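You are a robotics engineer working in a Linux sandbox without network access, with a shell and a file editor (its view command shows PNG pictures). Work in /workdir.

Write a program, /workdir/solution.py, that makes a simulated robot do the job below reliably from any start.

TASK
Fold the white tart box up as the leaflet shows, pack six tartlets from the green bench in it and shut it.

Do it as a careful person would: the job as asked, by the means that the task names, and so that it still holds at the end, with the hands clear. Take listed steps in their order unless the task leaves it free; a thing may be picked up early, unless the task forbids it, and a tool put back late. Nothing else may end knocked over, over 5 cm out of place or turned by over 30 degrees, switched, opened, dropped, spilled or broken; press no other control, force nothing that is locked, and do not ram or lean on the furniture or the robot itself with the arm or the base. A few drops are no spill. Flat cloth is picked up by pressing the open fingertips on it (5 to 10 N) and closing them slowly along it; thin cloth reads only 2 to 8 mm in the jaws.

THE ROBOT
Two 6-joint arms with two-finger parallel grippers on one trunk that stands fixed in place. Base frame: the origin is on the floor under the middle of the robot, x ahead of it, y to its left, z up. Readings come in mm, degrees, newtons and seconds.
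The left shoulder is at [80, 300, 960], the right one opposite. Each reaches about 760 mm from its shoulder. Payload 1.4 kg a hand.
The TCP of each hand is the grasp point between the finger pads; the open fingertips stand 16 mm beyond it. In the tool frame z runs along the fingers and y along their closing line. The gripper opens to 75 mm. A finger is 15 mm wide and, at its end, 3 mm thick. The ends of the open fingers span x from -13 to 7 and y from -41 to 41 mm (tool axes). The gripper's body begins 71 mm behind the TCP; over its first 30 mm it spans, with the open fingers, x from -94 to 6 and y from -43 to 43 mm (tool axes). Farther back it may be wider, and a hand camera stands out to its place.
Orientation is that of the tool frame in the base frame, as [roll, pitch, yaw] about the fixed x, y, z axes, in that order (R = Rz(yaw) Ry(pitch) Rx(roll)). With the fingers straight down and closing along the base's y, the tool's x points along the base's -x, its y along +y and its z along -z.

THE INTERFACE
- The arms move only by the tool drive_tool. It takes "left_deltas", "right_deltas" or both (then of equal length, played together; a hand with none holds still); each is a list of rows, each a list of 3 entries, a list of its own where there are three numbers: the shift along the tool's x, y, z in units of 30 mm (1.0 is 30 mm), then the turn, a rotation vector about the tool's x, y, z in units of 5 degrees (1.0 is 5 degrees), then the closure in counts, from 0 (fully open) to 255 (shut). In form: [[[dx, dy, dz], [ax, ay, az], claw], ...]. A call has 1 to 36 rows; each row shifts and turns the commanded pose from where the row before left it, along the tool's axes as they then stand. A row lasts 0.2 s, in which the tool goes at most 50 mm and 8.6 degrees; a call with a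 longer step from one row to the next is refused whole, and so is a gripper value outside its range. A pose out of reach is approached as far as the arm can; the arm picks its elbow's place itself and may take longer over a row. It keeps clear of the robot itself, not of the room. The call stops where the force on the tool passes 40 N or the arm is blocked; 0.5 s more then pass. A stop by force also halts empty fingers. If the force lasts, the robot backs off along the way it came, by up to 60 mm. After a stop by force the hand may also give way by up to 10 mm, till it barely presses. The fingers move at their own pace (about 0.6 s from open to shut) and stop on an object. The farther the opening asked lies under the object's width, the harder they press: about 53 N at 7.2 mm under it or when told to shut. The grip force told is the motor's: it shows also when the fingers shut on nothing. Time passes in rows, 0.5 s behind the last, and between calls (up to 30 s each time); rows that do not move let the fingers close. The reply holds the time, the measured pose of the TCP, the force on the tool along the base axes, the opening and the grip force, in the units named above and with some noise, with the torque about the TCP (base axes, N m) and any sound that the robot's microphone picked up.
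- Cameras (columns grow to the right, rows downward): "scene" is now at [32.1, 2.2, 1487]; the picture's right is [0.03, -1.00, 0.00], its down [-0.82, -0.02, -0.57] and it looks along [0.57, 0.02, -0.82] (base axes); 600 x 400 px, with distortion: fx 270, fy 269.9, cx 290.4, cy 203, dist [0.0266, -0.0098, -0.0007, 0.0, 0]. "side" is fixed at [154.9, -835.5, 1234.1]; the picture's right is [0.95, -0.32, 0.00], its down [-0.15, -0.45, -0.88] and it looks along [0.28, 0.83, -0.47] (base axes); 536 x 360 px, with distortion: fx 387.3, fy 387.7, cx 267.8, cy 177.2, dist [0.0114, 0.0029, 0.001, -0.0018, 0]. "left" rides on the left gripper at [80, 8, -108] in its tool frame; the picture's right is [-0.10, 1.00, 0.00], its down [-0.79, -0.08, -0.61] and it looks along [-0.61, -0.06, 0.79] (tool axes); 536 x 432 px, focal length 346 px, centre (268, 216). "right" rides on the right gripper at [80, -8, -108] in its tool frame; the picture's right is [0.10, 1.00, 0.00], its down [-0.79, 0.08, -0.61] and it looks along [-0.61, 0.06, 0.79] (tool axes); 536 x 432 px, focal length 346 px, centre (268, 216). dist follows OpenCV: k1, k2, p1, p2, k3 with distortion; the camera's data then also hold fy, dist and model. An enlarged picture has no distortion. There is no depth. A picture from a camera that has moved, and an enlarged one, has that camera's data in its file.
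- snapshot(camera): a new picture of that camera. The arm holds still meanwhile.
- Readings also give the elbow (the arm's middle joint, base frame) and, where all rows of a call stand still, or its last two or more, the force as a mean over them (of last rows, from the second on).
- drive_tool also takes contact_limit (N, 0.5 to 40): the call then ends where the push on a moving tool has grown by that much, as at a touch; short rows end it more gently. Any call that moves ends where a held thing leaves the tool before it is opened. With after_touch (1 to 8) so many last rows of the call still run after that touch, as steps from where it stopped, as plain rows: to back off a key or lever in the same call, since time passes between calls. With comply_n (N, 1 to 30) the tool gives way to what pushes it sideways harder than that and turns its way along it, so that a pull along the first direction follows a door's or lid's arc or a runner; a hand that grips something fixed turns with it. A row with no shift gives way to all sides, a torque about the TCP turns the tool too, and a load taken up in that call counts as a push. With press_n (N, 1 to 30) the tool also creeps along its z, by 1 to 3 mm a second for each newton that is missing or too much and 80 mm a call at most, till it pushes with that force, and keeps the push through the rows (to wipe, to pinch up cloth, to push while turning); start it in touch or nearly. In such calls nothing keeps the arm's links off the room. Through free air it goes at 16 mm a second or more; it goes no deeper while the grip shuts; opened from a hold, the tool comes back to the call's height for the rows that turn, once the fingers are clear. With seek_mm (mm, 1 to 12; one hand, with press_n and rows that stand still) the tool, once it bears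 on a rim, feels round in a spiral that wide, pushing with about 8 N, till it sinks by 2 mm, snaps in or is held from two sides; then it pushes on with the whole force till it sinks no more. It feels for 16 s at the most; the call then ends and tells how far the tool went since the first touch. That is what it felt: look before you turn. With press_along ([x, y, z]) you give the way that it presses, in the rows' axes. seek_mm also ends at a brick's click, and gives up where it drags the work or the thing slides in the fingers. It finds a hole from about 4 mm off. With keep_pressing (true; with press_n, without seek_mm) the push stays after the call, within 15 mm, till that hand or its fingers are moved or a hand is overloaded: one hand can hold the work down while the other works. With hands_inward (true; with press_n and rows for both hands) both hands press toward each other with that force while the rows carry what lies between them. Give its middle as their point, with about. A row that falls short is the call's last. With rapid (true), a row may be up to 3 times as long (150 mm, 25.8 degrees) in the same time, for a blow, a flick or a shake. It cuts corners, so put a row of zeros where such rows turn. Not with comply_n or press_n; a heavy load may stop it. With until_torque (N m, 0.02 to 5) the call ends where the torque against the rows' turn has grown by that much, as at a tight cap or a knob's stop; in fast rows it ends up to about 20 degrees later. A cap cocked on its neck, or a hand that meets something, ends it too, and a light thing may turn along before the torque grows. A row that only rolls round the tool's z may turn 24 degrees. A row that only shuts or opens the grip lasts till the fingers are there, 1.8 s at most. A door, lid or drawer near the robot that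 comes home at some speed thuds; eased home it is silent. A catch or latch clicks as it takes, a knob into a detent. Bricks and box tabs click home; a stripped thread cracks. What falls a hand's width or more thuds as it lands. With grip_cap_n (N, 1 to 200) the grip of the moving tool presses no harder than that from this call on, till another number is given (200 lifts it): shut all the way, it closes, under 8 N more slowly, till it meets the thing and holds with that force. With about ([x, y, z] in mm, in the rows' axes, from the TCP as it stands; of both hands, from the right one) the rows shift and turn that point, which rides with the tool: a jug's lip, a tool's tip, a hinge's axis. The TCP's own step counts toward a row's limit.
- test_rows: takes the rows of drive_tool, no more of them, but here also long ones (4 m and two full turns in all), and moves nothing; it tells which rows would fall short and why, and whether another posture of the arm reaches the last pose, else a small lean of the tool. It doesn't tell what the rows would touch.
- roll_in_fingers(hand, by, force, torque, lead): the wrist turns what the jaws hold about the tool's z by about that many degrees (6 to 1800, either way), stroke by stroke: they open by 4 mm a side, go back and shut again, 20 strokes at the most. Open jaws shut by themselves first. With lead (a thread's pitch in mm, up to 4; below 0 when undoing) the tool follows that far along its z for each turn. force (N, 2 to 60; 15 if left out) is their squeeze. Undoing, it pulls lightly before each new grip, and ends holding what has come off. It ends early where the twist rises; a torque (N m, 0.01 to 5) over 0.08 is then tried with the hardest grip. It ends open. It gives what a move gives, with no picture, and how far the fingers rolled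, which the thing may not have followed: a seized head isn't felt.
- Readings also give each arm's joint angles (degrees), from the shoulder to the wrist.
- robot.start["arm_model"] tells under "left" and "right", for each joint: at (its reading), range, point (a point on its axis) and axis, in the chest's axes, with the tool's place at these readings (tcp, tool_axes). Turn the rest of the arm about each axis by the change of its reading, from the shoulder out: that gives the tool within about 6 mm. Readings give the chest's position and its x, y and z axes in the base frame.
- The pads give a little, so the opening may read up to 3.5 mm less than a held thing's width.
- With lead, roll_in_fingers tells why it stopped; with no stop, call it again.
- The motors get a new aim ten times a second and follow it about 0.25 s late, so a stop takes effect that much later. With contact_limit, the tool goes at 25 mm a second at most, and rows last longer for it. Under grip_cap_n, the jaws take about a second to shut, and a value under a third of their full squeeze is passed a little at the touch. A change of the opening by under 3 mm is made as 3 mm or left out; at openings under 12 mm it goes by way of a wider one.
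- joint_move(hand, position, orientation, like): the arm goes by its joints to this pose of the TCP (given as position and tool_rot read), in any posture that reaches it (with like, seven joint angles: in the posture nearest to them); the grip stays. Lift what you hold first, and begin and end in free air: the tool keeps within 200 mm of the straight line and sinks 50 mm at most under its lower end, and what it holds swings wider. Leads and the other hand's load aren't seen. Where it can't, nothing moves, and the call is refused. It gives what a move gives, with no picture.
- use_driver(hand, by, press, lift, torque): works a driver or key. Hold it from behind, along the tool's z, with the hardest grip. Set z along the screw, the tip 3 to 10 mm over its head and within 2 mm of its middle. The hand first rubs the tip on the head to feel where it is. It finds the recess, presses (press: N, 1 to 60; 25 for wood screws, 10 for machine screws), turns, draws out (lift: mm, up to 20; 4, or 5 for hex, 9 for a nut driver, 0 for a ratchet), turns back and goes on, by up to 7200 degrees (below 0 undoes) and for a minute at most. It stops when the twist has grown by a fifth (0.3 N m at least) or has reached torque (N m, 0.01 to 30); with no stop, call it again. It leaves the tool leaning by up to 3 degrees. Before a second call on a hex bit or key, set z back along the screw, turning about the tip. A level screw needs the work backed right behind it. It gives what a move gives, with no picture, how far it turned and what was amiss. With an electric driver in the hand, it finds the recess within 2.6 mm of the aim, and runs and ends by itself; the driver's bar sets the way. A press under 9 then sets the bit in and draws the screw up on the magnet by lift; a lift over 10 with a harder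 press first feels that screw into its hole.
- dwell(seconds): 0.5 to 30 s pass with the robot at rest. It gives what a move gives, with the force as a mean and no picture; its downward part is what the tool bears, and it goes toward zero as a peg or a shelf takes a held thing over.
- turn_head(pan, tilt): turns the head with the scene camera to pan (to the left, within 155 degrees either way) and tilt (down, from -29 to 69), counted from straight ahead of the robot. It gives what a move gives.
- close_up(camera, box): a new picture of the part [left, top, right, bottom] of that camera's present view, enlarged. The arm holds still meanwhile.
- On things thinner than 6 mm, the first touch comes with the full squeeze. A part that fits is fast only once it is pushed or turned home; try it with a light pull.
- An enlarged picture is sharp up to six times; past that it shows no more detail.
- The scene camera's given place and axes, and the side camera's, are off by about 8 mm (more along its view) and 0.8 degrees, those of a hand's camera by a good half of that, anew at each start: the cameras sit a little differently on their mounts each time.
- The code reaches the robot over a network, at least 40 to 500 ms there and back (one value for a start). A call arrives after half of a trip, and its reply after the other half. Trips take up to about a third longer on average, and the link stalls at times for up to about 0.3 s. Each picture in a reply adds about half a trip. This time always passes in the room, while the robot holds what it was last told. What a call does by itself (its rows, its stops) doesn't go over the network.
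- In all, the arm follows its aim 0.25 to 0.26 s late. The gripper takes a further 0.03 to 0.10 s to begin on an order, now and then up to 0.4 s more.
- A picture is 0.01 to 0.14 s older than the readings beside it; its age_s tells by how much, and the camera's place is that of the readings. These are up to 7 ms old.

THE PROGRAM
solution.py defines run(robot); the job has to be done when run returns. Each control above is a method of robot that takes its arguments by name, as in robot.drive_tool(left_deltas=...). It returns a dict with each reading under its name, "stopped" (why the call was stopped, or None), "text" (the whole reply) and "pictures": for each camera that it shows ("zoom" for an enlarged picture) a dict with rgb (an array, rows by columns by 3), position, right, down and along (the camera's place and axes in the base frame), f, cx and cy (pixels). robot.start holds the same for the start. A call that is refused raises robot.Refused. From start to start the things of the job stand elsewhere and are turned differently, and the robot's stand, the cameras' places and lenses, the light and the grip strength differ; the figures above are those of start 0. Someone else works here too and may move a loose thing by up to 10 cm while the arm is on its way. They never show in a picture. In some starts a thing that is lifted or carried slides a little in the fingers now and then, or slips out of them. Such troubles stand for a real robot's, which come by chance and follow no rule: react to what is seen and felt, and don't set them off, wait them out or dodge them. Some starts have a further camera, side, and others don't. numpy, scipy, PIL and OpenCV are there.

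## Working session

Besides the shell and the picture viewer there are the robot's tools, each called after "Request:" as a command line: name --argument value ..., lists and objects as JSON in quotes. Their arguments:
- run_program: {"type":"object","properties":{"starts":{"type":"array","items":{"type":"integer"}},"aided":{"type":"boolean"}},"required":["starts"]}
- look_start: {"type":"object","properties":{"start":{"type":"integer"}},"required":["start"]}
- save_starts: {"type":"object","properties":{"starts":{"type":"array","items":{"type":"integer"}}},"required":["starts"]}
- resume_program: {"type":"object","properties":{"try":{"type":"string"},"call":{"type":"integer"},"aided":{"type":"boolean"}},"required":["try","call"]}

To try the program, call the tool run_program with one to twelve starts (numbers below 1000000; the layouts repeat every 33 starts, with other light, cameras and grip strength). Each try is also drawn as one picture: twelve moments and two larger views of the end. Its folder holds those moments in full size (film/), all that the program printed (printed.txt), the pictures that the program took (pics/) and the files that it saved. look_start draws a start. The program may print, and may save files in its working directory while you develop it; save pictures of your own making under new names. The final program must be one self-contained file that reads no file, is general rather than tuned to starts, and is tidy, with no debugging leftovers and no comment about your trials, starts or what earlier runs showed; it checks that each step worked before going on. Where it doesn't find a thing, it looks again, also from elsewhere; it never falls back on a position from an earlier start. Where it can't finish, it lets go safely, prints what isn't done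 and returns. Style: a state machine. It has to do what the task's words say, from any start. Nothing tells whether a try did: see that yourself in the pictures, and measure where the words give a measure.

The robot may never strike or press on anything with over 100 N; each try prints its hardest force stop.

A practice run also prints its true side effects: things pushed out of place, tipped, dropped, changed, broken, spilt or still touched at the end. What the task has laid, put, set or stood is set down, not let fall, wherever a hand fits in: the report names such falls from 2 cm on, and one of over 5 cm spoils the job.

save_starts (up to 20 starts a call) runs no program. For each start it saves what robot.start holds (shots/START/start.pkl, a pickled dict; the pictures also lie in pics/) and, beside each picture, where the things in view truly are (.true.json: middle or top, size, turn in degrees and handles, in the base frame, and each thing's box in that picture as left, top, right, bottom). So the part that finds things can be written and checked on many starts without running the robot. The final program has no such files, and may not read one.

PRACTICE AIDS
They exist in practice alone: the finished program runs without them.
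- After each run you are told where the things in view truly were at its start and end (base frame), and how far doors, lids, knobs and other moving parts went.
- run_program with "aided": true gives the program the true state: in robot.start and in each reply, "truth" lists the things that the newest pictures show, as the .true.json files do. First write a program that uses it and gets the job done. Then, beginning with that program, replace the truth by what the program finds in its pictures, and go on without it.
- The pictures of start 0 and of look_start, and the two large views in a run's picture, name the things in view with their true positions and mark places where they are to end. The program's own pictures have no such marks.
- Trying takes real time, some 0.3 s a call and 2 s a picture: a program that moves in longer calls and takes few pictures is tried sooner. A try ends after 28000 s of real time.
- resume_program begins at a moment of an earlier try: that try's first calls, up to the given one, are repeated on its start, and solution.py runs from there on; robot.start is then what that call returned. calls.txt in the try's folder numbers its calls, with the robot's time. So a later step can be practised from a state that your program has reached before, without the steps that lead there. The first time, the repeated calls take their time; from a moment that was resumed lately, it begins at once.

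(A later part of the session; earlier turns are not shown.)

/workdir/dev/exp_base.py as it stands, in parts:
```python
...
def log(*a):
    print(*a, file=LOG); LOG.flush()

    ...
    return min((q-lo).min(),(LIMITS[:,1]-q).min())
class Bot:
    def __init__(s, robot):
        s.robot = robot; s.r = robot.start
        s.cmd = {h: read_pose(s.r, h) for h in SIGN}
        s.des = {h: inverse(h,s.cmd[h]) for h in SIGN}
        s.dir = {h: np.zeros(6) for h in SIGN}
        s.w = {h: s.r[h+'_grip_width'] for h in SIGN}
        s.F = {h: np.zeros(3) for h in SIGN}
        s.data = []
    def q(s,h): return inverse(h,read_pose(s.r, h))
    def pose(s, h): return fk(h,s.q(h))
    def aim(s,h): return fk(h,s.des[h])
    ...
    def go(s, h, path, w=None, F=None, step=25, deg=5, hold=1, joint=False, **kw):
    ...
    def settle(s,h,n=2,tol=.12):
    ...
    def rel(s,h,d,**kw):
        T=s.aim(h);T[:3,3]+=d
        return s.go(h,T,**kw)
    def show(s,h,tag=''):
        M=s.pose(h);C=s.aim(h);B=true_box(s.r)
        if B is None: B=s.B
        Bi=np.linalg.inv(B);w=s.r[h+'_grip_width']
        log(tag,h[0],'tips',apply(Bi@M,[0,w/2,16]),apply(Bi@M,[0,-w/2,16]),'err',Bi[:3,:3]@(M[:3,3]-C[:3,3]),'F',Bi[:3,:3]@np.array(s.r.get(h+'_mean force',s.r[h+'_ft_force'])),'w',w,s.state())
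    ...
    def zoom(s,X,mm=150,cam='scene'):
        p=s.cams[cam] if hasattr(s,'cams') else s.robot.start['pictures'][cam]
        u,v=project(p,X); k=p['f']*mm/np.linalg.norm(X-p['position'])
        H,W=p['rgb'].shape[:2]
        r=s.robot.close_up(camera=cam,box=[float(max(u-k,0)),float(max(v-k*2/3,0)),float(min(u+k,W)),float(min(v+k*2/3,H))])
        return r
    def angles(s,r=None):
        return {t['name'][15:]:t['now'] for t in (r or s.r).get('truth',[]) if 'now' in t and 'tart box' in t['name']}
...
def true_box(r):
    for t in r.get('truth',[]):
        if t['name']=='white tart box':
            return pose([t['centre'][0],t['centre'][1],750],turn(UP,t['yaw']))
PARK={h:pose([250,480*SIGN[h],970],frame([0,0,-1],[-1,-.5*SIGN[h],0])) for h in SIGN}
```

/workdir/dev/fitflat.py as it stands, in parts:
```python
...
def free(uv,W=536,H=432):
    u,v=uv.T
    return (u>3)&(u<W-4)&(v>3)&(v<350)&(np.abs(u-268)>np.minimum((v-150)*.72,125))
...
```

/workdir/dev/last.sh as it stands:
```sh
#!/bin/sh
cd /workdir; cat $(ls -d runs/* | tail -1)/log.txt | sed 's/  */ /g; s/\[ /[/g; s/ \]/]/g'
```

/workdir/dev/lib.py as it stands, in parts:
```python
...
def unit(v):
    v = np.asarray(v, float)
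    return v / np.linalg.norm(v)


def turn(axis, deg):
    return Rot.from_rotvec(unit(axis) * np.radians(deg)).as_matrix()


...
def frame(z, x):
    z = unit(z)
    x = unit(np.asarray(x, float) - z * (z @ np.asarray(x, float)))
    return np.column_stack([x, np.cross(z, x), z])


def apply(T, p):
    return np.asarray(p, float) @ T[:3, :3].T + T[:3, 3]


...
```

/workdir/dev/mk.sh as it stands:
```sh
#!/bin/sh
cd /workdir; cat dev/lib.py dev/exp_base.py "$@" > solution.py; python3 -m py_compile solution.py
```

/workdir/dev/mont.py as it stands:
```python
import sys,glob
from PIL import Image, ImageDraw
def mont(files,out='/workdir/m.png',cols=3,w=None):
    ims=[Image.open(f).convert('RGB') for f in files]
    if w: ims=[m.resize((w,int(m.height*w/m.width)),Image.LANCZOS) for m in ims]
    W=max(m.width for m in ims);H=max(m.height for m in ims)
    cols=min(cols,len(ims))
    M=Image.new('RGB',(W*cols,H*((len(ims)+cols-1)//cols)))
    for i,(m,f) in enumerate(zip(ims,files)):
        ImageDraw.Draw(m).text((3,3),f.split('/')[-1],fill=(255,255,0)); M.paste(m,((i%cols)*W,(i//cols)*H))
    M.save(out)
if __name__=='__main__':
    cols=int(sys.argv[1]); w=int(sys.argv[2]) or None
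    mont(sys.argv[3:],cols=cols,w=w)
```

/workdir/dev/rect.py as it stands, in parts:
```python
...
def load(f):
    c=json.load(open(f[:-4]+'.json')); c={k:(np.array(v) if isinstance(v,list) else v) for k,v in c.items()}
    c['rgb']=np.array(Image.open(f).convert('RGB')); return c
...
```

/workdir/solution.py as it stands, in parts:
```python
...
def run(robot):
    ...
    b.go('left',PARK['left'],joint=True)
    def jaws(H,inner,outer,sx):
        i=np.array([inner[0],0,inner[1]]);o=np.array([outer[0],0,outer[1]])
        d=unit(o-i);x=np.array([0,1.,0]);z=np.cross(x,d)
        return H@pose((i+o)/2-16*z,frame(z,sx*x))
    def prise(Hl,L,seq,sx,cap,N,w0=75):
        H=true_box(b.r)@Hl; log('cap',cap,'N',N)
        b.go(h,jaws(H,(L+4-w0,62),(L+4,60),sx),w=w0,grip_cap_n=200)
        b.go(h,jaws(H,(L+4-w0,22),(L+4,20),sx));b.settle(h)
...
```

Request:
run_program --starts '[0]' --aided true

```text
start 0: the program ran to its end; ended at 84 s after 29 calls; force stops 0; side effects: none; picture: runs/009_start0/film.png
truly, at the start (base frame, mm): white tart box middle [441.0, -94.0, 751.0], turned 165.0 degrees; tartlet middle [388.0, 171.0, 760.0], turned -89.0 degrees; white tart box inside top [441.0, -96.0, 753.0], turned 165.0 degrees; tartlet middle [389.0, 295.0, 760.0], turned -41.0 degrees; tartlet middle [580.0, 150.0, 760.0], turned 87.0 degrees; tartlet middle [463.0, 152.0, 760.0], turned -25.0 degrees; tartlet middle [619.0, 256.0, 760.0], turned 123.0 degrees; tartlet middle [482.0, 294.0, 760.0], turned 22.0 degrees; white tart box right side middle [317.0, -60.0, 751.0], turned to 0.0 degrees (shut 90.0, open 0.0); white tart box right back ear middle [290.0, -160.0, 751.0], turned to 0.0 degrees (shut 90.0, open 0.0); white tart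 box right front ear middle [345.0, 41.0, 751.0], turned to -0.0 degrees (shut 90.0, open 0.0); white tart box back wall middle [414.0, -194.0, 751.0], turned to -0.0 degrees (shut 90.0, open 0.0); white tart box right lid wing middle [273.0, -261.0, 751.0], turned to 0.0 degrees (shut 90.0, open 0.0); white tart box front wall middle [468.0, 6.0, 751.0], turned to -0.0 degrees (shut 90.0, open 0.0); white tart box wall top middle [476.0, 33.0, 751.0], turned to -0.0 degrees (shut 90.0, open 0.0); white tart box inner wall middle [483.0, 59.0, 751.0], turned to -0.0 degrees (shut 90.0, open 0.0)
truly, at the end (base frame, mm): white tart box middle [448.0, -98.0, 752.0], turned 164.0 degrees; tartlet middle [388.0, 171.0, 760.0], turned -89.0 degrees; white tart box inside top [447.0, -100.0, 753.0], turned 164.0 degrees; tartlet middle [389.0, 295.0, 760.0], turned -41.0 degrees; tartlet middle [580.0, 150.0, 760.0], turned 87.0 degrees; tartlet middle [463.0, 152.0, 760.0], turned -25.0 degrees; tartlet middle [619.0, 256.0, 760.0], turned 123.0 degrees; tartlet middle [482.0, 294.0, 760.0], turned 22.0 degrees; white tart box right side middle [325.0, -62.0, 758.0], turned to 15.6 degrees (shut 90.0, open 0.0); white tart box right front ear middle [355.0, 39.0, 758.0], turned to 0.0 degrees (shut 90.0, open 0.0); white tart box front wall middle [477.0, 2.0, 752.0], turned to 0.2 degrees (shut 90.0, open 0.0); white tart box right back ear middle [296.0, -161.0, 758.0], turned to 0.0 degrees (shut 90.0, open 0.0); white tart box wall top middle [485.0, 28.0, 752.0], turned to -0.0 degrees (shut 90.0, open 0.0); white tart box inner wall middle [493.0, 55.0, 752.0], turned to -0.0 degrees (shut 90.0, open 0.0); white tart box back wall middle [418.0, -197.0, 752.0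], turned to -0.0 degrees (shut 90.0, open 0.0); white tart box right lid wing middle [276.0, -261.0, 752.0], turned to 0.0 degrees (shut 90.0, open 0.0)
truly, parts that move: white tart box right side turns from 90 (shut) to 0 (open) degrees: 0 at the start, 0 to 28.9 on the way, 15.6 at the end; white tart box right back ear turns from 90 (shut) to 0 (open) degrees: 0 at the start, 0 to 0 on the way, 0 at the end; white tart box right front ear turns from 90 (shut) to 0 (open) degrees: -0 at the start, -0 to -0 on the way, 0 at the end; white tart box back wall turns from 90 (shut) to 0 (open) degrees: -0 at the start, -0 to -0 on the way, -0 at the end; white tart box right lid wing turns from 90 (shut) to 0 (open) degrees: 0 at the start, 0 to 0 on the way, 0 at the end; white tart box front wall turns from 90 (shut) to 0 (open) degrees: -0 at the start, -0 to 0.2 on the way, 0.2 at the end; white tart box wall top turns from 90 (shut) to 0 (open) degrees: -0 at the start, -0 to -0 on the way, -0 at the end; white tart box inner wall turns from 90 (shut) to 0 (open) degrees: -0 at the start, -0 to -0 on the way, -0 at the end
```

```bash
cd /workdir; dev/last.sh;  python3 dev/mont.py 3 500 $(ls -d runs/* | tail -1)/pics/*zoom.png
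```

```text
cap 10 N 16
squeeze r tips [152.6 -28.9 -3.1] [90.2 -28.7 -0.4] err [5. 0.6 -2.8] F [0.4 0.5 20.4] w 62.5 box[439.0, -93.0, 751.0] y165 t0 
7.8
a10 r tips [150.6 -28.2 4.] [88.3 -28. -0.2] err [1.6 1.1 -3.7] F [7.2 5.7 15.] w 62.5 box[439.0, -93.0, 751.0] y165 t0 rs=8
6.6
a20 r tips [135.9 -28.1 9.5] [93.1 -28.3 0.5] err [-3.3 0.8 -4.6] F [6.6 5.8 15.7] w 43.7 box[440.0, -93.0, 751.0] y165 t0 
0.0
a30 r tips [110.6 -28.7 5.9] [94.9 -28.8 0.7] err [-10.6 -0. -9.9] F [7.2 7.9 14.] w 16.6 box[438.0, -92.0, 751.0] y165 t0 
0.1
open r tips [158.6 -28.1 31.] [89.7 -28.2 2.9] err [7.3 1.8 3.3] F [0.9 -2. 4.6] w 74.4 box[440.0, -94.0, 752.0] y165 t0 
up r tips [153.9 -29.9 85.9] [84.3 -30.6 58.8] err [0.2 0.5 -1.1] F [2.7 -0.4 -4.5] w 74.7 box[442.0, -95.0, 752.0] y165 t0 
cap 18 N 25
squeeze r tips [154.5 -27.9 -5.2] [87.9 -28. -2.8] err [4.4 2.4 -5.1] F [-0.9 -2. 29.1] w 66.6 box[440.0, -95.0, 751.0] y165 t0 
15.0
a16 r tips [149.5 -29.3 7.2] [84.6 -29.2 -1.3] err [1.7 0.6 -5.1] F [10. 5.3 25.] w 65.5 box[440.0, -95.0, 751.0] y165 t0 rs=14
15.8
a30 r tips [144.4 -29.2 18.9] [83.5 -29.2 -0.8] err [0.8 0.8 -4.3] F [7.9 5.5 24.9] w 64.0 box[440.0, -95.0, 751.0] y165 t0 rs=29
14.9
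a44 r tips [137.4 -28.6 23.8] [96.5 -28.6 -0.3] err [4.9 0.9 -6.5] F [4.2 -0.2 24.7] w 47.4 box[442.0, -95.0, 752.0] y165 t0 rs=16
0.1
open r tips [156.9 -29.4 39.8] [95.8 -28.5 -0.8] err [13.6 0.8 0.8] F [7. 2. 25.1] w 73.3 box[442.0, -95.0, 752.0] y165 t0 rs=16
MARGIN [36.7 59.9 53.5 86.2 66.3 -40.5]
MARGIN [36.7 59.6 52.7 87.4 66.3 -40.5]
up r tips [149.2 -28.4 97.] [83.9 -31.3 59.9] err [-2.3 -0.5 0.3] F [-0.4 -1.2 -3.3] w 75.1 box[448.0, -98.0, 752.0] y164 t0 rs=16
20s r tips [147.8 -29.3 99.6] [82.4 -32.2 62.7] err [-3.8 -1.3 3.] F [-1.2 -1.9 -2.9] w 75.1 box[448.0, -98.0, 752.0] y164 t0 rs=16
```

View /workdir/m.png

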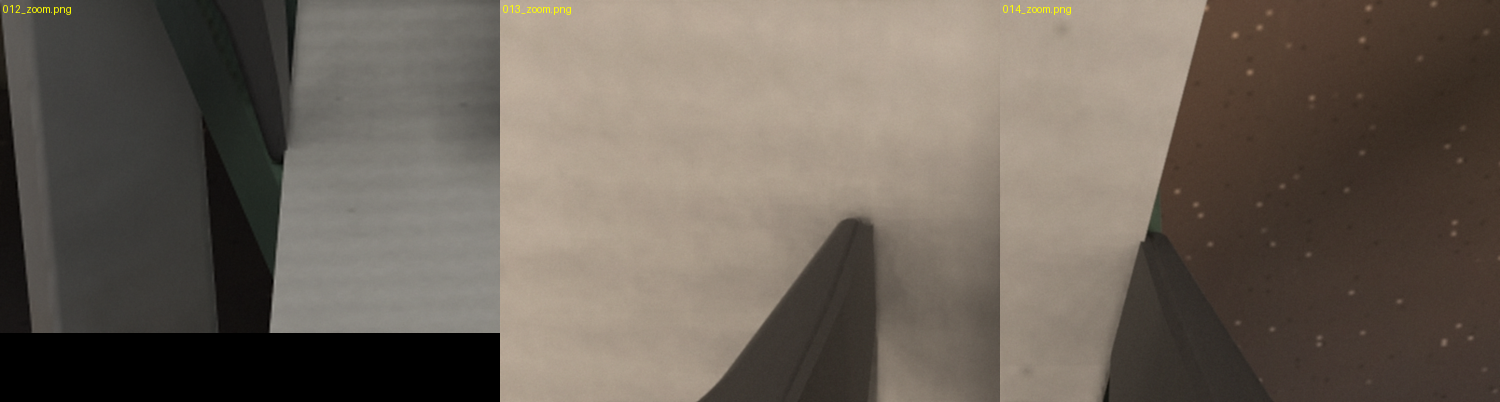

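```bash
cd /workdir
python3 - <<'EOF'
s=open('dev/exp_base.py').read()
s=s.replace("""class Bot:
    def __init__(s, robot):
        s.robot = robot; s.r = robot.start
""","""class Counter:
    def __init__(s,robot,n): s._r=robot; s.n=n; s.start=robot.start; s.Refused=robot.Refused
    def __getattr__(s,k):
        f=getattr(s._r,k)
        def g(**kw):
            s.n+=1; return f(**kw)
        return g
RESUME=None
class Bot:
    def mark(s,name):
        s.marks[name]=(s.robot.n,pickle.dumps({k:v for k,v in s.__dict__.items() if k not in('robot','marks')}))
        pickle.dump(s.marks,open('marks.pkl','wb')); log('MARK',name,s.robot.n)
    def __init__(s, robot):
        s.marks={}
        if RESUME:
            s.__dict__.update(pickle.loads(RESUME[1])); s.robot=Counter(robot,RESUME[0]); s.r=robot.start if 'time' in robot.start else s.r; return
        s.robot = Counter(robot,0); s.r = robot.start
        s.cams={k:dict(v,rgb=np.zeros(v['rgb'].shape[:2]+(0,))) for k,v in robot.start['pictures'].items()}; s.r={k:v for k,v in s.r.items() if k!='pictures'}
""")
s+='''
def jaws(H,inner,outer,sx):
    i=np.array([inner[0],0,inner[1]]);o=np.array([outer[0],0,outer[1]])
    d=unit(o-i);x=np.array([0,1.,0]);z=np.cross(x,d)
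    return H@pose((i+o)/2-16*z,frame(z,sx*x))
def cs(a): return np.array([np.cos(np.radians(a)),np.sin(np.radians(a))])
'''
open('dev/exp_base.py','w').write(s)
EOF
cat > dev/mkr.py <<'EOF'
import sys,pickle,glob
run,name=sys.argv[1:3]
d=glob.glob(f'/workdir/runs/{run}*')[0]
m=pickle.load(open(d+'/marks.pkl','rb'))[name]
src=''.join(open('/workdir/dev/'+f).read() for f in ['lib.py','exp_base.py'])+f'\nRESUME={m!r}\n'+''.join(open(f).read() for f in sys.argv[3:])
open('/workdir/solution.py','w').write(src);compile(src,'s','exec');print(d.split('/')[-1],m[0])
EOF
cat > dev/e4.py <<'EOF'
def prise(b,h,Hl,L,seq,sx,cap,N,a0=0,w0=75,gap=4):
    H=true_box(b.r)@Hl; log('prise cap',cap,'N',N,'a0',a0)
    e=L*cs(a0)[0]+2.75*cs(a0)[1]+gap; zz=L*cs(a0)[1]
    b.go(h,jaws(H,(e-w0,72),(e,70),sx),w=w0,grip_cap_n=200)
    b.go(h,jaws(H,(e-w0,22+zz),(e,20+zz),sx));b.settle(h)
    T=jaws(H,(e-w0,2.7),(e,-.5),sx);b.go(h,T,step=4);b.go(h,T,F=[0,0,-N])
    b.go(h,T,w=0,hold=8,grip_cap_n=cap);b.show(h,'squeeze')
    w=b.r[h+'_grip_width'];k0=0
    for a in seq:
        path=[H@pose([e-gap-w,0,2.7],turn([0,-1,0],k))@pose([-(e-gap-w),0,-2.7],np.eye(3))@jaws(np.eye(4),(e-gap-w,2.7),(e-gap,-.5),sx) for k in range(k0+2,a+1,2)];k0=a
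        b.go(h,path,hold=0);b.show(h,f'tilt{a}')
        T=path[-1]
    return H,T
def let_go(b,h,T,w=75):
    b.go(h,T,w=w,hold=3,grip_cap_n=200)
    b.go(h,T,F=[0,0,0]);b.rel(h,[0,0,60]);b.show(h,'up')
EOF
cat > dev/x.py <<'EOF'
def run(robot):
    b=Bot(robot); B=b.B=true_box(robot.start); h='right'
    b.go('left',PARK['left'],joint=True)
    Hl=pose([103.5,-30,0],np.eye(3))
    H,T=prise(b,h,Hl,48.6,(22,),1,18,25); let_go(b,h,T); b.mark('p1')
    for k in range(4):
        a=b.angles()['right side']
        H,T=prise(b,h,Hl,48.6,(10,20),1,8,12,a0=a)
        if b.r['right_grip_width']<10: break
        let_go(b,h,T); b.mark(f'p{k+2}')
    b.zoom(apply(B,[120,-30,20]),100,'side')
EOF
dev/mk.sh dev/e4.py dev/x.py
```

```text
(no output)
```

Request:
run_program --starts '[0]' --aided true

```text
start 0: the program ran to its end; ended at 139 s after 61 calls; force stops 0; side effects: none; picture: runs/010_start0/film.png
truly, at the start (base frame, mm): white tart box middle [441.0, -94.0, 751.0], turned 165.0 degrees; tartlet middle [388.0, 171.0, 760.0], turned -89.0 degrees; white tart box inside top [441.0, -96.0, 753.0], turned 165.0 degrees; tartlet middle [389.0, 295.0, 760.0], turned -41.0 degrees; tartlet middle [580.0, 150.0, 760.0], turned 87.0 degrees; tartlet middle [463.0, 152.0, 760.0], turned -25.0 degrees; tartlet middle [619.0, 256.0, 760.0], turned 123.0 degrees; tartlet middle [482.0, 294.0, 760.0], turned 22.0 degrees; white tart box right side middle [317.0, -60.0, 751.0], turned to 0.0 degrees (shut 90.0, open 0.0); white tart box right back ear middle [290.0, -160.0, 751.0], turned to 0.0 degrees (shut 90.0, open 0.0); white tart box right front ear middle [345.0, 41.0, 751.0], turned to -0.0 degrees (shut 90.0, open 0.0); white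 tart box back wall middle [414.0, -194.0, 751.0], turned to -0.0 degrees (shut 90.0, open 0.0); white tart box right lid wing middle [273.0, -261.0, 751.0], turned to 0.0 degrees (shut 90.0, open 0.0); white tart box front wall middle [468.0, 6.0, 751.0], turned to -0.0 degrees (shut 90.0, open 0.0); white tart box wall top middle [476.0, 33.0, 751.0], turned to -0.0 degrees (shut 90.0, open 0.0); white tart box inner wall middle [483.0, 59.0, 751.0], turned to -0.0 degrees (shut 90.0, open 0.0)
truly, at the end (base frame, mm): white tart box middle [457.0, -104.0, 752.0], turned 162.0 degrees; tartlet middle [388.0, 171.0, 760.0], turned -89.0 degrees; white tart box inside top [457.0, -106.0, 753.0], turned 162.0 degrees; tartlet middle [389.0, 295.0, 760.0], turned -41.0 degrees; tartlet middle [580.0, 150.0, 760.0], turned 87.0 degrees; tartlet middle [463.0, 152.0, 760.0], turned -25.0 degrees; tartlet middle [619.0, 256.0, 760.0], turned 123.0 degrees; tartlet middle [482.0, 294.0, 760.0], turned 22.0 degrees; white tart box right side middle [335.0, -65.0, 755.0], turned to 8.7 degrees (shut 90.0, open 0.0); white tart box right front ear middle [367.0, 35.0, 755.0], turned to -0.0 degrees (shut 90.0, open 0.0); white tart box right back ear middle [304.0, -163.0, 755.0], turned to 0.0 degrees (shut 90.0, open 0.0); white tart box front wall middle [489.0, -5.0, 752.0], turned to 0.0 degrees (shut 90.0, open 0.0); white tart box wall top middle [497.0, 21.0, 752.0], turned to -0.0 degrees (shut 90.0, open 0.0); white tart box inner wall middle [506.0, 47.0, 752.0], turned to -0.0 degrees (shut 90.0, open 0.0); white tart box back wall middle [426.0, -203.0, 752.0], turned to 0.0 degrees (shut 90.0, open 0.0); white tart box right lid wing middle [282.0, -264.0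, 752.0], turned to 0.0 degrees (shut 90.0, open 0.0)
truly, parts that move: white tart box right side turns from 90 (shut) to 0 (open) degrees: 0 at the start, 0 to 28.2 on the way, 8.7 at the end; white tart box right back ear turns from 90 (shut) to 0 (open) degrees: 0 at the start, 0 to 0 on the way, 0 at the end; white tart box right front ear turns from 90 (shut) to 0 (open) degrees: -0 at the start, -0 to -0 on the way, -0 at the end; white tart box back wall turns from 90 (shut) to 0 (open) degrees: -0 at the start, -0 to -0 on the way, 0 at the end; white tart box right lid wing turns from 90 (shut) to 0 (open) degrees: 0 at the start, 0 to 0 on the way, 0 at the end; white tart box front wall turns from 90 (shut) to 0 (open) degrees: -0 at the start, -0 to -0 on the way, 0 at the end; white tart box wall top turns from 90 (shut) to 0 (open) degrees: -0 at the start, -0 to -0 on the way, -0 at the end; white tart box inner wall turns from 90 (shut) to 0 (open) degrees: -0 at the start, -0 to -0 on the way, -0 at the end
```

```bash
cd /workdir; dev/last.sh
```

```text
prise cap 18 N 25 a0 0
squeeze r tips [154.9 -27.1 -5.1] [89.5 -27.1 -2.7] err [6.7 2.5 -5.] F [-0. -0.5 28.7] w 65.5 box[438.0, -93.0, 751.0] y165 t0 
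tilt22 r tips [144.5 -27.8 18.6] [84.2 -27.7 -0.8] err [0.3 1.4 -4.4] F [8.6 5.4 26.2] w 63.3 box[438.0, -93.0, 751.0] y165 t0 rs=28
up r tips [150.7 -34.9 87.8] [80. -35. 62.4] err [0.8 -4.9 1.5] F [1.1 -1.6 -3.9] w 75.1 box[438.0, -93.0, 752.0] y165 t0 rs=8
MARK p1 12
prise cap 8 N 12 a0 7.8
squeeze r tips [151.3 -27.4 -2.4] [92.8 -27.5 0.3] err [5.8 1.8 -2.1] F [-0.6 -3. 16.8] w 58.5 box[436.0, -92.0, 751.0] y165 t0 rs=8
tilt10 r tips [150. -26.9 6.8] [95.6 -26.9 0.5] err [1.5 2.1 -2.5] F [7.3 6.8 12.6] w 54.8 box[437.0, -92.0, 751.0] y165 t0 rs=18
tilt20 r tips [139.3 -27.5 12.] [100.9 -27.5 1.] err [-2. 1.2 -4.6] F [5.9 6.5 11.7] w 40.0 box[439.0, -92.0, 752.0] y165 t0 rs=10
up r tips [161.9 -32. 85.7] [90.9 -32. 62.6] err [2.3 -1.3 2.8] F [2.1 1.6 -4.6] w 74.7 box[440.0, -94.0, 752.0] y165 t0 rs=10
MARK p2 24
prise cap 8 N 12 a0 9.9
squeeze r tips [151.4 -27.5 -2.6] [89.7 -27.6 0.1] err [3.4 1.6 -2.3] F [-0.5 -2.1 17.] w 61.8 box[439.0, -93.0, 751.0] y165 t0 rs=10
tilt10 r tips [150.4 -28.1 6.8] [92.2 -28.3 0.6] err [0.8 1.5 -2.8] F [6.3 6. 12.8] w 58.5 box[440.0, -94.0, 751.0] y165 t0 rs=19
tilt20 r tips [133.9 -27.8 11.6] [97.9 -28. 1.4] err [-4.1 0.7 -5.1] F [4.9 4.6 10.] w 37.4 box[441.0, -93.0, 751.0] y165 t0 rs=10
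up r tips [161.6 -32.4 84.9] [90.5 -34.1 62.] err [2.3 -3.9 1.6] F [0.4 -0.7 -3.1] w 74.7 box[443.0, -96.0, 752.0] y164 t0 rs=10
MARK p3 36
prise cap 8 N 12 a0 9.5
squeeze r tips [151.4 -30.8 -2.6] [91.6 -30. 0.2] err [4.7 1.7 -2.3] F [-1.5 -3.6 17.6] w 59.9 box[442.0, -96.0, 751.0] y165 t0 rs=10
tilt10 r tips [150.1 -28.1 6.3] [99. -28.3 0.8] err [2.1 1.3 -2.8] F [5.2 4.7 13.3] w 51.4 box[444.0, -96.0, 751.0] y164 t0 rs=18
tilt20 r tips [148.3 -29.1 13.5] [104.2 -29.1 0.7] err [2.6 0.9 -4.3] F [6.8 6.6 12.6] w 45.9 box[446.0, -97.0, 751.0] y164 t0 rs=20
up r tips [165.3 -32. 84.2] [94.2 -33.4 61.2] err [-0.8 -2. 1.2] F [0.3 -0.9 -3.7] w 74.7 box[451.0, -101.0, 752.0] y163 t0 rs=9
MARK p4 48
prise cap 8 N 12 a0 8.9
squeeze r tips [151.9 -26.9 -2.5] [90.9 -26.9 0.1] err [4.2 2.3 -2.3] F [0.3 0.3 16.3] w 61.0 box[450.0, -100.0, 751.0] y163 t0 rs=9
tilt10 r tips [149.6 -27.6 6.7] [103.8 -27.6 0.9] err [2.5 1.3 -2.6] F [5.7 3.3 12.1] w 46.2 box[454.0, -101.0, 751.0] y163 t0 rs=17
tilt20 r tips [147.4 -27.3 14.1] [103.4 -27.4 1.] err [2.4 1.5 -4.] F [7.9 7. 12.2] w 45.9 box[454.0, -101.0, 751.0] y163 t0 rs=26
up r tips [164.9 -30.7 87.1] [94.2 -32.3 63.9] err [2. -2.2 3.8] F [2.1 0.6 -4.4] w 74.4 box[457.0, -104.0, 752.0] y162 t0 rs=9
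MARK p5 60
```

```bash
cd /workdir; ls dev runs; wc -l dev/*.py
```

```text
dev:
ba.py
cal.py
cal2.py
e1.py
e2.py
e3.py
e4.py
exp_base.py
fitflat.py
fits.pkl
kin.py
last.sh
lib.py
mk.sh
mkr.py
mont.py
rect.npy
rect.py
t.py
x.py

runs:
002_start0
003_start0
004_start0
005_start0
005_start1
005_start7
006_start0
007_start0
008_start0
009_start0
010_start0
   18 dev/ba.py
   48 dev/cal.py
   38 dev/cal2.py
   24 dev/e1.py
   28 dev/e2.py
   24 dev/e3.py
   16 dev/e4.py
  127 dev/exp_base.py
   70 dev/fitflat.py
   17 dev/kin.py
  129 dev/lib.py
    6 dev/mkr.py
   14 dev/mont.py
   35 dev/rect.py
   30 dev/t.py
   11 dev/x.py
  635 total
```

```bash
cd /workdir; cat dev/lib.py dev/exp_base.py dev/e4.py dev/x.py dev/mk.sh dev/mkr.py
```

```text
import numpy as np, json, pickle, cv2
from scipy.spatial.transform import Rotation as Rot

UP = np.array([0., 0., 1.])
SIGN = {'left': 1, 'right': -1}
LIMITS = np.array([[-148, 173], [-88, 118], [2, 175], [-88, 88], [2, 178], [-118, 118]], float)
WRIST = np.array([-44., 0., -166.3])


def unit(v):
    v = np.asarray(v, float)
    return v / np.linalg.norm(v)


def turn(axis, deg):
    return Rot.from_rotvec(unit(axis) * np.radians(deg)).as_matrix()


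def rotvec(R):
    return np.degrees(Rot.from_matrix(R).as_rotvec())


def from_rotvec(v):
    return Rot.from_rotvec(np.radians(v)).as_matrix()


def pose(p, R):
    T = np.eye(4)
    T[:3, :3] = R
    T[:3, 3] = p
    return T


def frame(z, x):
    z = unit(z)
    x = unit(np.asarray(x, float) - z * (z @ np.asarray(x, float)))
    return np.column_stack([x, np.cross(z, x), z])


def apply(T, p):
    return np.asarray(p, float) @ T[:3, :3].T + T[:3, 3]


def forward(hand, q, links=False):
    s = SIGN[hand]
    az = np.radians(-s * q[0])
    rad = np.array([np.cos(az), np.sin(az), 0])
    side = np.cross(UP, rad)
    way = lambda a: np.sin(np.radians(a)) * rad + np.cos(np.radians(a)) * UP
    a3 = q[1] + q[2] + q[3]
    base = np.array([60., 300. * s, 960.])
    sh = base + 20 * rad
    el = sh + 264 * way(q[1])
    wr = el + 252.2 * way(q[1] + q[2] - 13.75)
    w = wr + 74 * way(a3)
    n = -way(a3 + 90)
    R = turn(s * n, q[4] - 90) @ frame(way(a3), -n) @ turn(UP, -s * q[5])
    T = pose(w - R @ WRIST, R)
    if links:
        return T, np.array([base, sh, el, wr, w, w]), np.array([-s * UP, side, side, side, s * n, -s * R[:, 2]])
    return T


def jacobian(hand, q):
    T, P, A = forward(hand, q, True)
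    return np.vstack([np.cross(A, T[:3, 3] - P).T, A.T])


def inverse(hand, T):
    s = SIGN[hand]
    R = T[:3, :3]
    w = apply(T, WRIST) - [60., 300. * s, 960.]
    az = np.arctan2(w[1], w[0])
    rad = np.array([np.cos(az), np.sin(az), 0])
    side = np.cross(UP, rad)
    z = R[:, 2]
    a3 = np.degrees(np.arctan2(z @ rad, z[2])) % 360
    way = lambda a: np.sin(np.radians(a)) * rad + np.cos(np.radians(a)) * UP
    n = -way(a3 + 90)
    q5 = 90 + s * np.degrees(np.arcsin(np.clip(z @ np.cross(n, way(a3)), -1, 1)))
    R0 = turn(s * n, q5 - 90) @ frame(way(a3), -n)
    D = R0.T @ R
    q6 = -s * np.degrees(np.arctan2(D[1, 0], D[0, 0]))
    v = w - 20 * rad - 74 * way(a3)
    d = np.hypot(v @ rad, v[2])
    c = (d * d - 264 ** 2 - 252.2 ** 2) / (2 * 264 * 252.2)
    if c > 1:
        bend = -(d - 516.2)
        a1 = np.degrees(np.arctan2(v @ rad, v[2]))
        return np.array([-s * np.degrees(az), a1, bend, a3 - a1 - 13.75, q5, q6])
    bend = np.arccos(max(c, -1))
    a1 = np.degrees(np.arctan2(v @ rad, v[2]) - np.arctan2(252.2 * np.sin(bend), 264 + 252.2 * np.cos(bend)))
    q3 = np.degrees(bend) + 13.75
    return np.array([-s * np.degrees(az), a1, q3, a3 - a1 - q3, q5, q6])


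def margin(hand, T):
    q = inverse(hand, T)
    lo = LIMITS[:, 0].copy(); lo[2] = 25
    return min((q - lo).min(), (LIMITS[:, 1] - q).min())


def project(p, X):
    d = np.asarray(X, float) - p['position']
    z = d @ p['along']
    x, y = (d @ p['right']) / z, (d @ p['down']) / z
    if 'dist' in p:
        k1, k2, p1, p2, k3 = p['dist']
        r2 = x * x + y * y
        g = 1 + k1 * r2 + k2 * r2 ** 2 + k3 * r2 ** 3
        x, y = x * g + 2 * p1 * x * y + p2 * (r2 + 2 * x * x), y * g + p1 * (r2 + 2 * y * y) + 2 * p2 * x * y
    return np.stack([p['cx'] + p['f'] * x, p['cy'] + p.get('fy', p['f']) * y], -1)


def read_pose(r, hand):
    return pose(r[hand + '_position'], Rot.from_euler('xyz', r[hand + '_tool_rot'], degrees=True).as_matrix())


def read_joints(r, hand):
    return np.delete(np.array(r[hand + '_joint angles'], float), 2)


def blend(A, B, t):
    return pose(A[:3, 3] + t * (B[:3, 3] - A[:3, 3]), A[:3, :3] @ from_rotvec(t * rotvec(A[:3, :3].T @ B[:3, :3])))


def row(A, B, claw):
    R = A[:3, :3]
    return [(R.T @ (B[:3, 3] - A[:3, 3]) / 30).tolist(), (rotvec(R.T @ B[:3, :3]) / 5).tolist(), float(claw)]

LOG = open('log.txt', 'w')
np.set_printoptions(precision=1, suppress=True, linewidth=200)
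def log(*a):
    print(*a, file=LOG); LOG.flush()

BAND=np.array([.5,1.7,1.15,1.4,.85,.95]); MID=np.array([0,-.1,-.3,0,0.2,0]); STIFF=np.radians([80,80,80,10,10,10])
def dT(x): return pose(x[:3],from_rotvec(x[3:6]))
CAL={'right':([-0.08,0.3,0.4,0.3,-0.1,-2.3],[4,.8,-2.2,-.08,-.75,0]),'left':([.9,.55,-.34,-3.55,.04,.19],[-9.2,4,-2.1,.18,-.9,0])}
def mount(h):
    c=np.array([60,300*SIGN[h],960]);return pose(c,np.eye(3))@dT(np.array(CAL[h][1]))@pose(-c,np.eye(3))
def fk(h,q): return mount(h)@forward(h,q+CAL[h][0])
def ik(h,T): return inverse(h,np.linalg.inv(mount(h))@T)-CAL[h][0]
def slack(h,T):
    q=ik(h,T);lo=LIMITS[:,0].copy();lo[2]=25
    return min((q-lo).min(),(LIMITS[:,1]-q).min())
class Counter:
    def __init__(s,robot,n): s._r=robot; s.n=n; s.start=robot.start; s.Refused=robot.Refused
    def __getattr__(s,k):
        f=getattr(s._r,k)
        def g(**kw):
            s.n+=1; return f(**kw)
        return g
RESUME=None
class Bot:
    def mark(s,name):
        s.marks[name]=(s.robot.n,pickle.dumps({k:v for k,v in s.__dict__.items() if k not in('robot','marks')}))
        pickle.dump(s.marks,open('marks.pkl','wb')); log('MARK',name,s.robot.n)
    def __init__(s, robot):
        s.marks={}
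        if RESUME:
            s.__dict__.update(pickle.loads(RESUME[1])); s.robot=Counter(robot,RESUME[0]); s.r=robot.start if 'time' in robot.start else s.r; return
        s.robot = Counter(robot,0); s.r = robot.start
        s.cams={k:dict(v,rgb=np.zeros(v['rgb'].shape[:2]+(0,))) for k,v in robot.start['pictures'].items()}; s.r={k:v for k,v in s.r.items() if k!='pictures'}
        s.cmd = {h: read_pose(s.r, h) for h in SIGN}
        s.des = {h: inverse(h,s.cmd[h]) for h in SIGN}
        s.dir = {h: np.zeros(6) for h in SIGN}
        s.w = {h: s.r[h+'_grip_width'] for h in SIGN}
        s.F = {h: np.zeros(3) for h in SIGN}
        s.data = []
    def q(s,h): return inverse(h,read_pose(s.r, h))
    def pose(s, h): return fk(h,s.q(h))
    def aim(s,h): return fk(h,s.des[h])
    def jump(s, h, T):
        T=forward(h,ik(h,T))
        s.r = s.robot.joint_move(hand=h, position=T[:3,3].tolist(), orientation=Rot.from_matrix(T[:3,:3]).as_euler('xyz',degrees=True).tolist())
        s.cmd[h] = T.copy(); s.des[h]=s.q(h); s.dir[h]=np.clip((inverse(h,T)-s.des[h])/BAND,-1,1)
    def send(s,h,P,**kw):
        D=[(s.cmd[h],0)]
        for T,w in P:
            A=D[-1][0]
            n=int(np.ceil(max(np.linalg.norm(T[:3,3]-A[:3,3])/49, np.linalg.norm(rotvec(A[:3,:3].T@T[:3,:3]))/8.4,1e-6)))
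            D+=[(blend(A,T,(i+1)/n),w) for i in range(n)]
        for k in range(0,len(D)-1,36):
            Q=D[k:k+37]
            s.r=s.robot.drive_tool(**{h+'_deltas':[row(a[0],b[0],np.clip(255*(1-b[1]/75),0,255)) for a,b in zip(Q,Q[1:])]},**kw)
            s.cmd[h]=Q[-1][0]
            if s.r['stopped']:
                log('STOPPED',s.r['stopped']); break
        for l in s.r['text'].split('\n'):
            if 'sound' in l or 'hear' in l or 'click' in l: log('SOUND',l)
    def go(s, h, path, w=None, F=None, step=25, deg=5, hold=1, joint=False, **kw):
        "path items: T or (T,w) or (T,w,F)"
        if isinstance(path, (np.ndarray,tuple)): path=[path]
        if w is not None: s.w[h]=w
        P=[(s.aim(h),s.w[h],s.F[h])]
        for it in path:
            A,wa,Fa=P[-1]
            if isinstance(it,np.ndarray): it=(it,)
            B=it[0]; wb=it[1] if len(it)>1 and it[1] is not None else wa; Fb=np.array(it[2] if len(it)>2 else (Fa if F is None else F),float)
            n=int(np.ceil(max(np.linalg.norm(B[:3,3]-A[:3,3])/step, np.linalg.norm(rotvec(A[:3,:3].T@B[:3,:3]))/deg,np.linalg.norm(Fb-Fa)/3,1e-6)))
            if joint:
                qa,qb=ik(h,A),ik(h,B); n=int(n*1.3)+1
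                P+=[(fk(h,qa+(qb-qa)*(i+1)/n),wb,Fb) for i in range(n)]
            else: P+=[(blend(A,B,(i+1)/n),wa+(wb-wa)*(i+1)/n,Fa+(Fb-Fa)*(i+1)/n) for i in range(n)]
        C=[]
        for T,wi,Fi in P[1:]:
            q=ik(h,T)
            if slack(h,T)<2: log('MARGIN',q)
            s.dir[h]=np.clip(s.dir[h]+(q-s.des[h])/.15,-1,1); s.des[h]=q
            J=jacobian(h,q); tau=(J[:3]+np.cross(J[3:].T,16*T[:3,2]).T).T@Fi/1000
            C.append((forward(h,q+MID+BAND*s.dir[h]+tau/STIFF),wi))
        s.w[h]=P[-1][1]; s.F[h]=P[-1][2]
        s.send(h,C+[C[-1]]*hold,**kw)
        return s.r
    def settle(s,h,n=2,tol=.12):
        for i in range(n):
            q=s.q(h); e=s.des[h]-q; qc=inverse(h,s.cmd[h])
            if np.abs(e/[1,1,1,2,2,3]).max()<tol: return
            for j in range(6):
                if abs(e[j])>tol*.7:
                    if np.sign(e[j])==np.sign(s.dir[h][j]) and abs(s.dir[h][j])>.9: qc[j]+=e[j]
                    else:
                        s.dir[h][j]=np.sign(e[j]); qc[j]=s.des[h][j]+MID[j]+.85*BAND[j]*s.dir[h][j]
            T=forward(h,qc)
            s.send(h,[(blend(s.cmd[h],T,.5),s.w[h]),(T,s.w[h]),(T,s.w[h])])
    def rel(s,h,d,**kw):
        T=s.aim(h);T[:3,3]+=d
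        return s.go(h,T,**kw)
    def show(s,h,tag=''):
        M=s.pose(h);C=s.aim(h);B=true_box(s.r)
        if B is None: B=s.B
        Bi=np.linalg.inv(B);w=s.r[h+'_grip_width']
        log(tag,h[0],'tips',apply(Bi@M,[0,w/2,16]),apply(Bi@M,[0,-w/2,16]),'err',Bi[:3,:3]@(M[:3,3]-C[:3,3]),'F',Bi[:3,:3]@np.array(s.r.get(h+'_mean force',s.r[h+'_ft_force'])),'w',w,s.state())
    def state(s):
        t=[t for t in s.r.get('truth',[]) if t['name']=='white tart box']
        return (f"box{t[0]['centre']} y{t[0]['yaw']:.0f} t{t[0]['tilt']}" if t else '')+' '+' '.join(f"{''.join(x[0] for x in k.split())}={v:.0f}" for k,v in s.angles().items() if abs(v)>1)
    def zoom(s,X,mm=150,cam='scene'):
        p=s.cams[cam] if hasattr(s,'cams') else s.robot.start['pictures'][cam]
        u,v=project(p,X); k=p['f']*mm/np.linalg.norm(X-p['position'])
        H,W=p['rgb'].shape[:2]
        r=s.robot.close_up(camera=cam,box=[float(max(u-k,0)),float(max(v-k*2/3,0)),float(min(u+k,W)),float(min(v+k*2/3,H))])
        return r
    def angles(s,r=None):
        return {t['name'][15:]:t['now'] for t in (r or s.r).get('truth',[]) if 'now' in t and 'tart box' in t['name']}
    def save(s): pickle.dump(s.data,open('data.pkl','wb'))
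def true_box(r):
    for t in r.get('truth',[]):
        if t['name']=='white tart box':
            return pose([t['centre'][0],t['centre'][1],750],turn(UP,t['yaw']))
PARK={h:pose([250,480*SIGN[h],970],frame([0,0,-1],[-1,-.5*SIGN[h],0])) for h in SIGN}

def jaws(H,inner,outer,sx):
    i=np.array([inner[0],0,inner[1]]);o=np.array([outer[0],0,outer[1]])
    d=unit(o-i);x=np.array([0,1.,0]);z=np.cross(x,d)
    return H@pose((i+o)/2-16*z,frame(z,sx*x))
def cs(a): return np.array([np.cos(np.radians(a)),np.sin(np.radians(a))])
def prise(b,h,Hl,L,seq,sx,cap,N,a0=0,w0=75,gap=4):
    H=true_box(b.r)@Hl; log('prise cap',cap,'N',N,'a0',a0)
    e=L*cs(a0)[0]+2.75*cs(a0)[1]+gap; zz=L*cs(a0)[1]
    b.go(h,jaws(H,(e-w0,72),(e,70),sx),w=w0,grip_cap_n=200)
    b.go(h,jaws(H,(e-w0,22+zz),(e,20+zz),sx));b.settle(h)
    T=jaws(H,(e-w0,2.7),(e,-.5),sx);b.go(h,T,step=4);b.go(h,T,F=[0,0,-N])
    b.go(h,T,w=0,hold=8,grip_cap_n=cap);b.show(h,'squeeze')
    w=b.r[h+'_grip_width'];k0=0
    for a in seq:
        path=[H@pose([e-gap-w,0,2.7],turn([0,-1,0],k))@pose([-(e-gap-w),0,-2.7],np.eye(3))@jaws(np.eye(4),(e-gap-w,2.7),(e-gap,-.5),sx) for k in range(k0+2,a+1,2)];k0=a
        b.go(h,path,hold=0);b.show(h,f'tilt{a}')
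        T=path[-1]
    return H,T
def let_go(b,h,T,w=75):
    b.go(h,T,w=w,hold=3,grip_cap_n=200)
    b.go(h,T,F=[0,0,0]);b.rel(h,[0,0,60]);b.show(h,'up')
def run(robot):
    b=Bot(robot); B=b.B=true_box(robot.start); h='right'
    b.go('left',PARK['left'],joint=True)
    Hl=pose([103.5,-30,0],np.eye(3))
    H,T=prise(b,h,Hl,48.6,(22,),1,18,25); let_go(b,h,T); b.mark('p1')
    for k in range(4):
        a=b.angles()['right side']
        H,T=prise(b,h,Hl,48.6,(10,20),1,8,12,a0=a)
        if b.r['right_grip_width']<10: break
        let_go(b,h,T); b.mark(f'p{k+2}')
    b.zoom(apply(B,[120,-30,20]),100,'side')
#!/bin/sh
cd /workdir; cat dev/lib.py dev/exp_base.py "$@" > solution.py; python3 -m py_compile solution.py
import sys,pickle,glob
run,name=sys.argv[1:3]
d=glob.glob(f'/workdir/runs/{run}*')[0]
m=pickle.load(open(d+'/marks.pkl','rb'))[name]
src=''.join(open('/workdir/dev/'+f).read() for f in ['lib.py','exp_base.py'])+f'\nRESUME={m!r}\n'+''.join(open(f).read() for f in sys.argv[3:])
open('/workdir/solution.py','w').write(src);compile(src,'s','exec');print(d.split('/')[-1],m[0])
```

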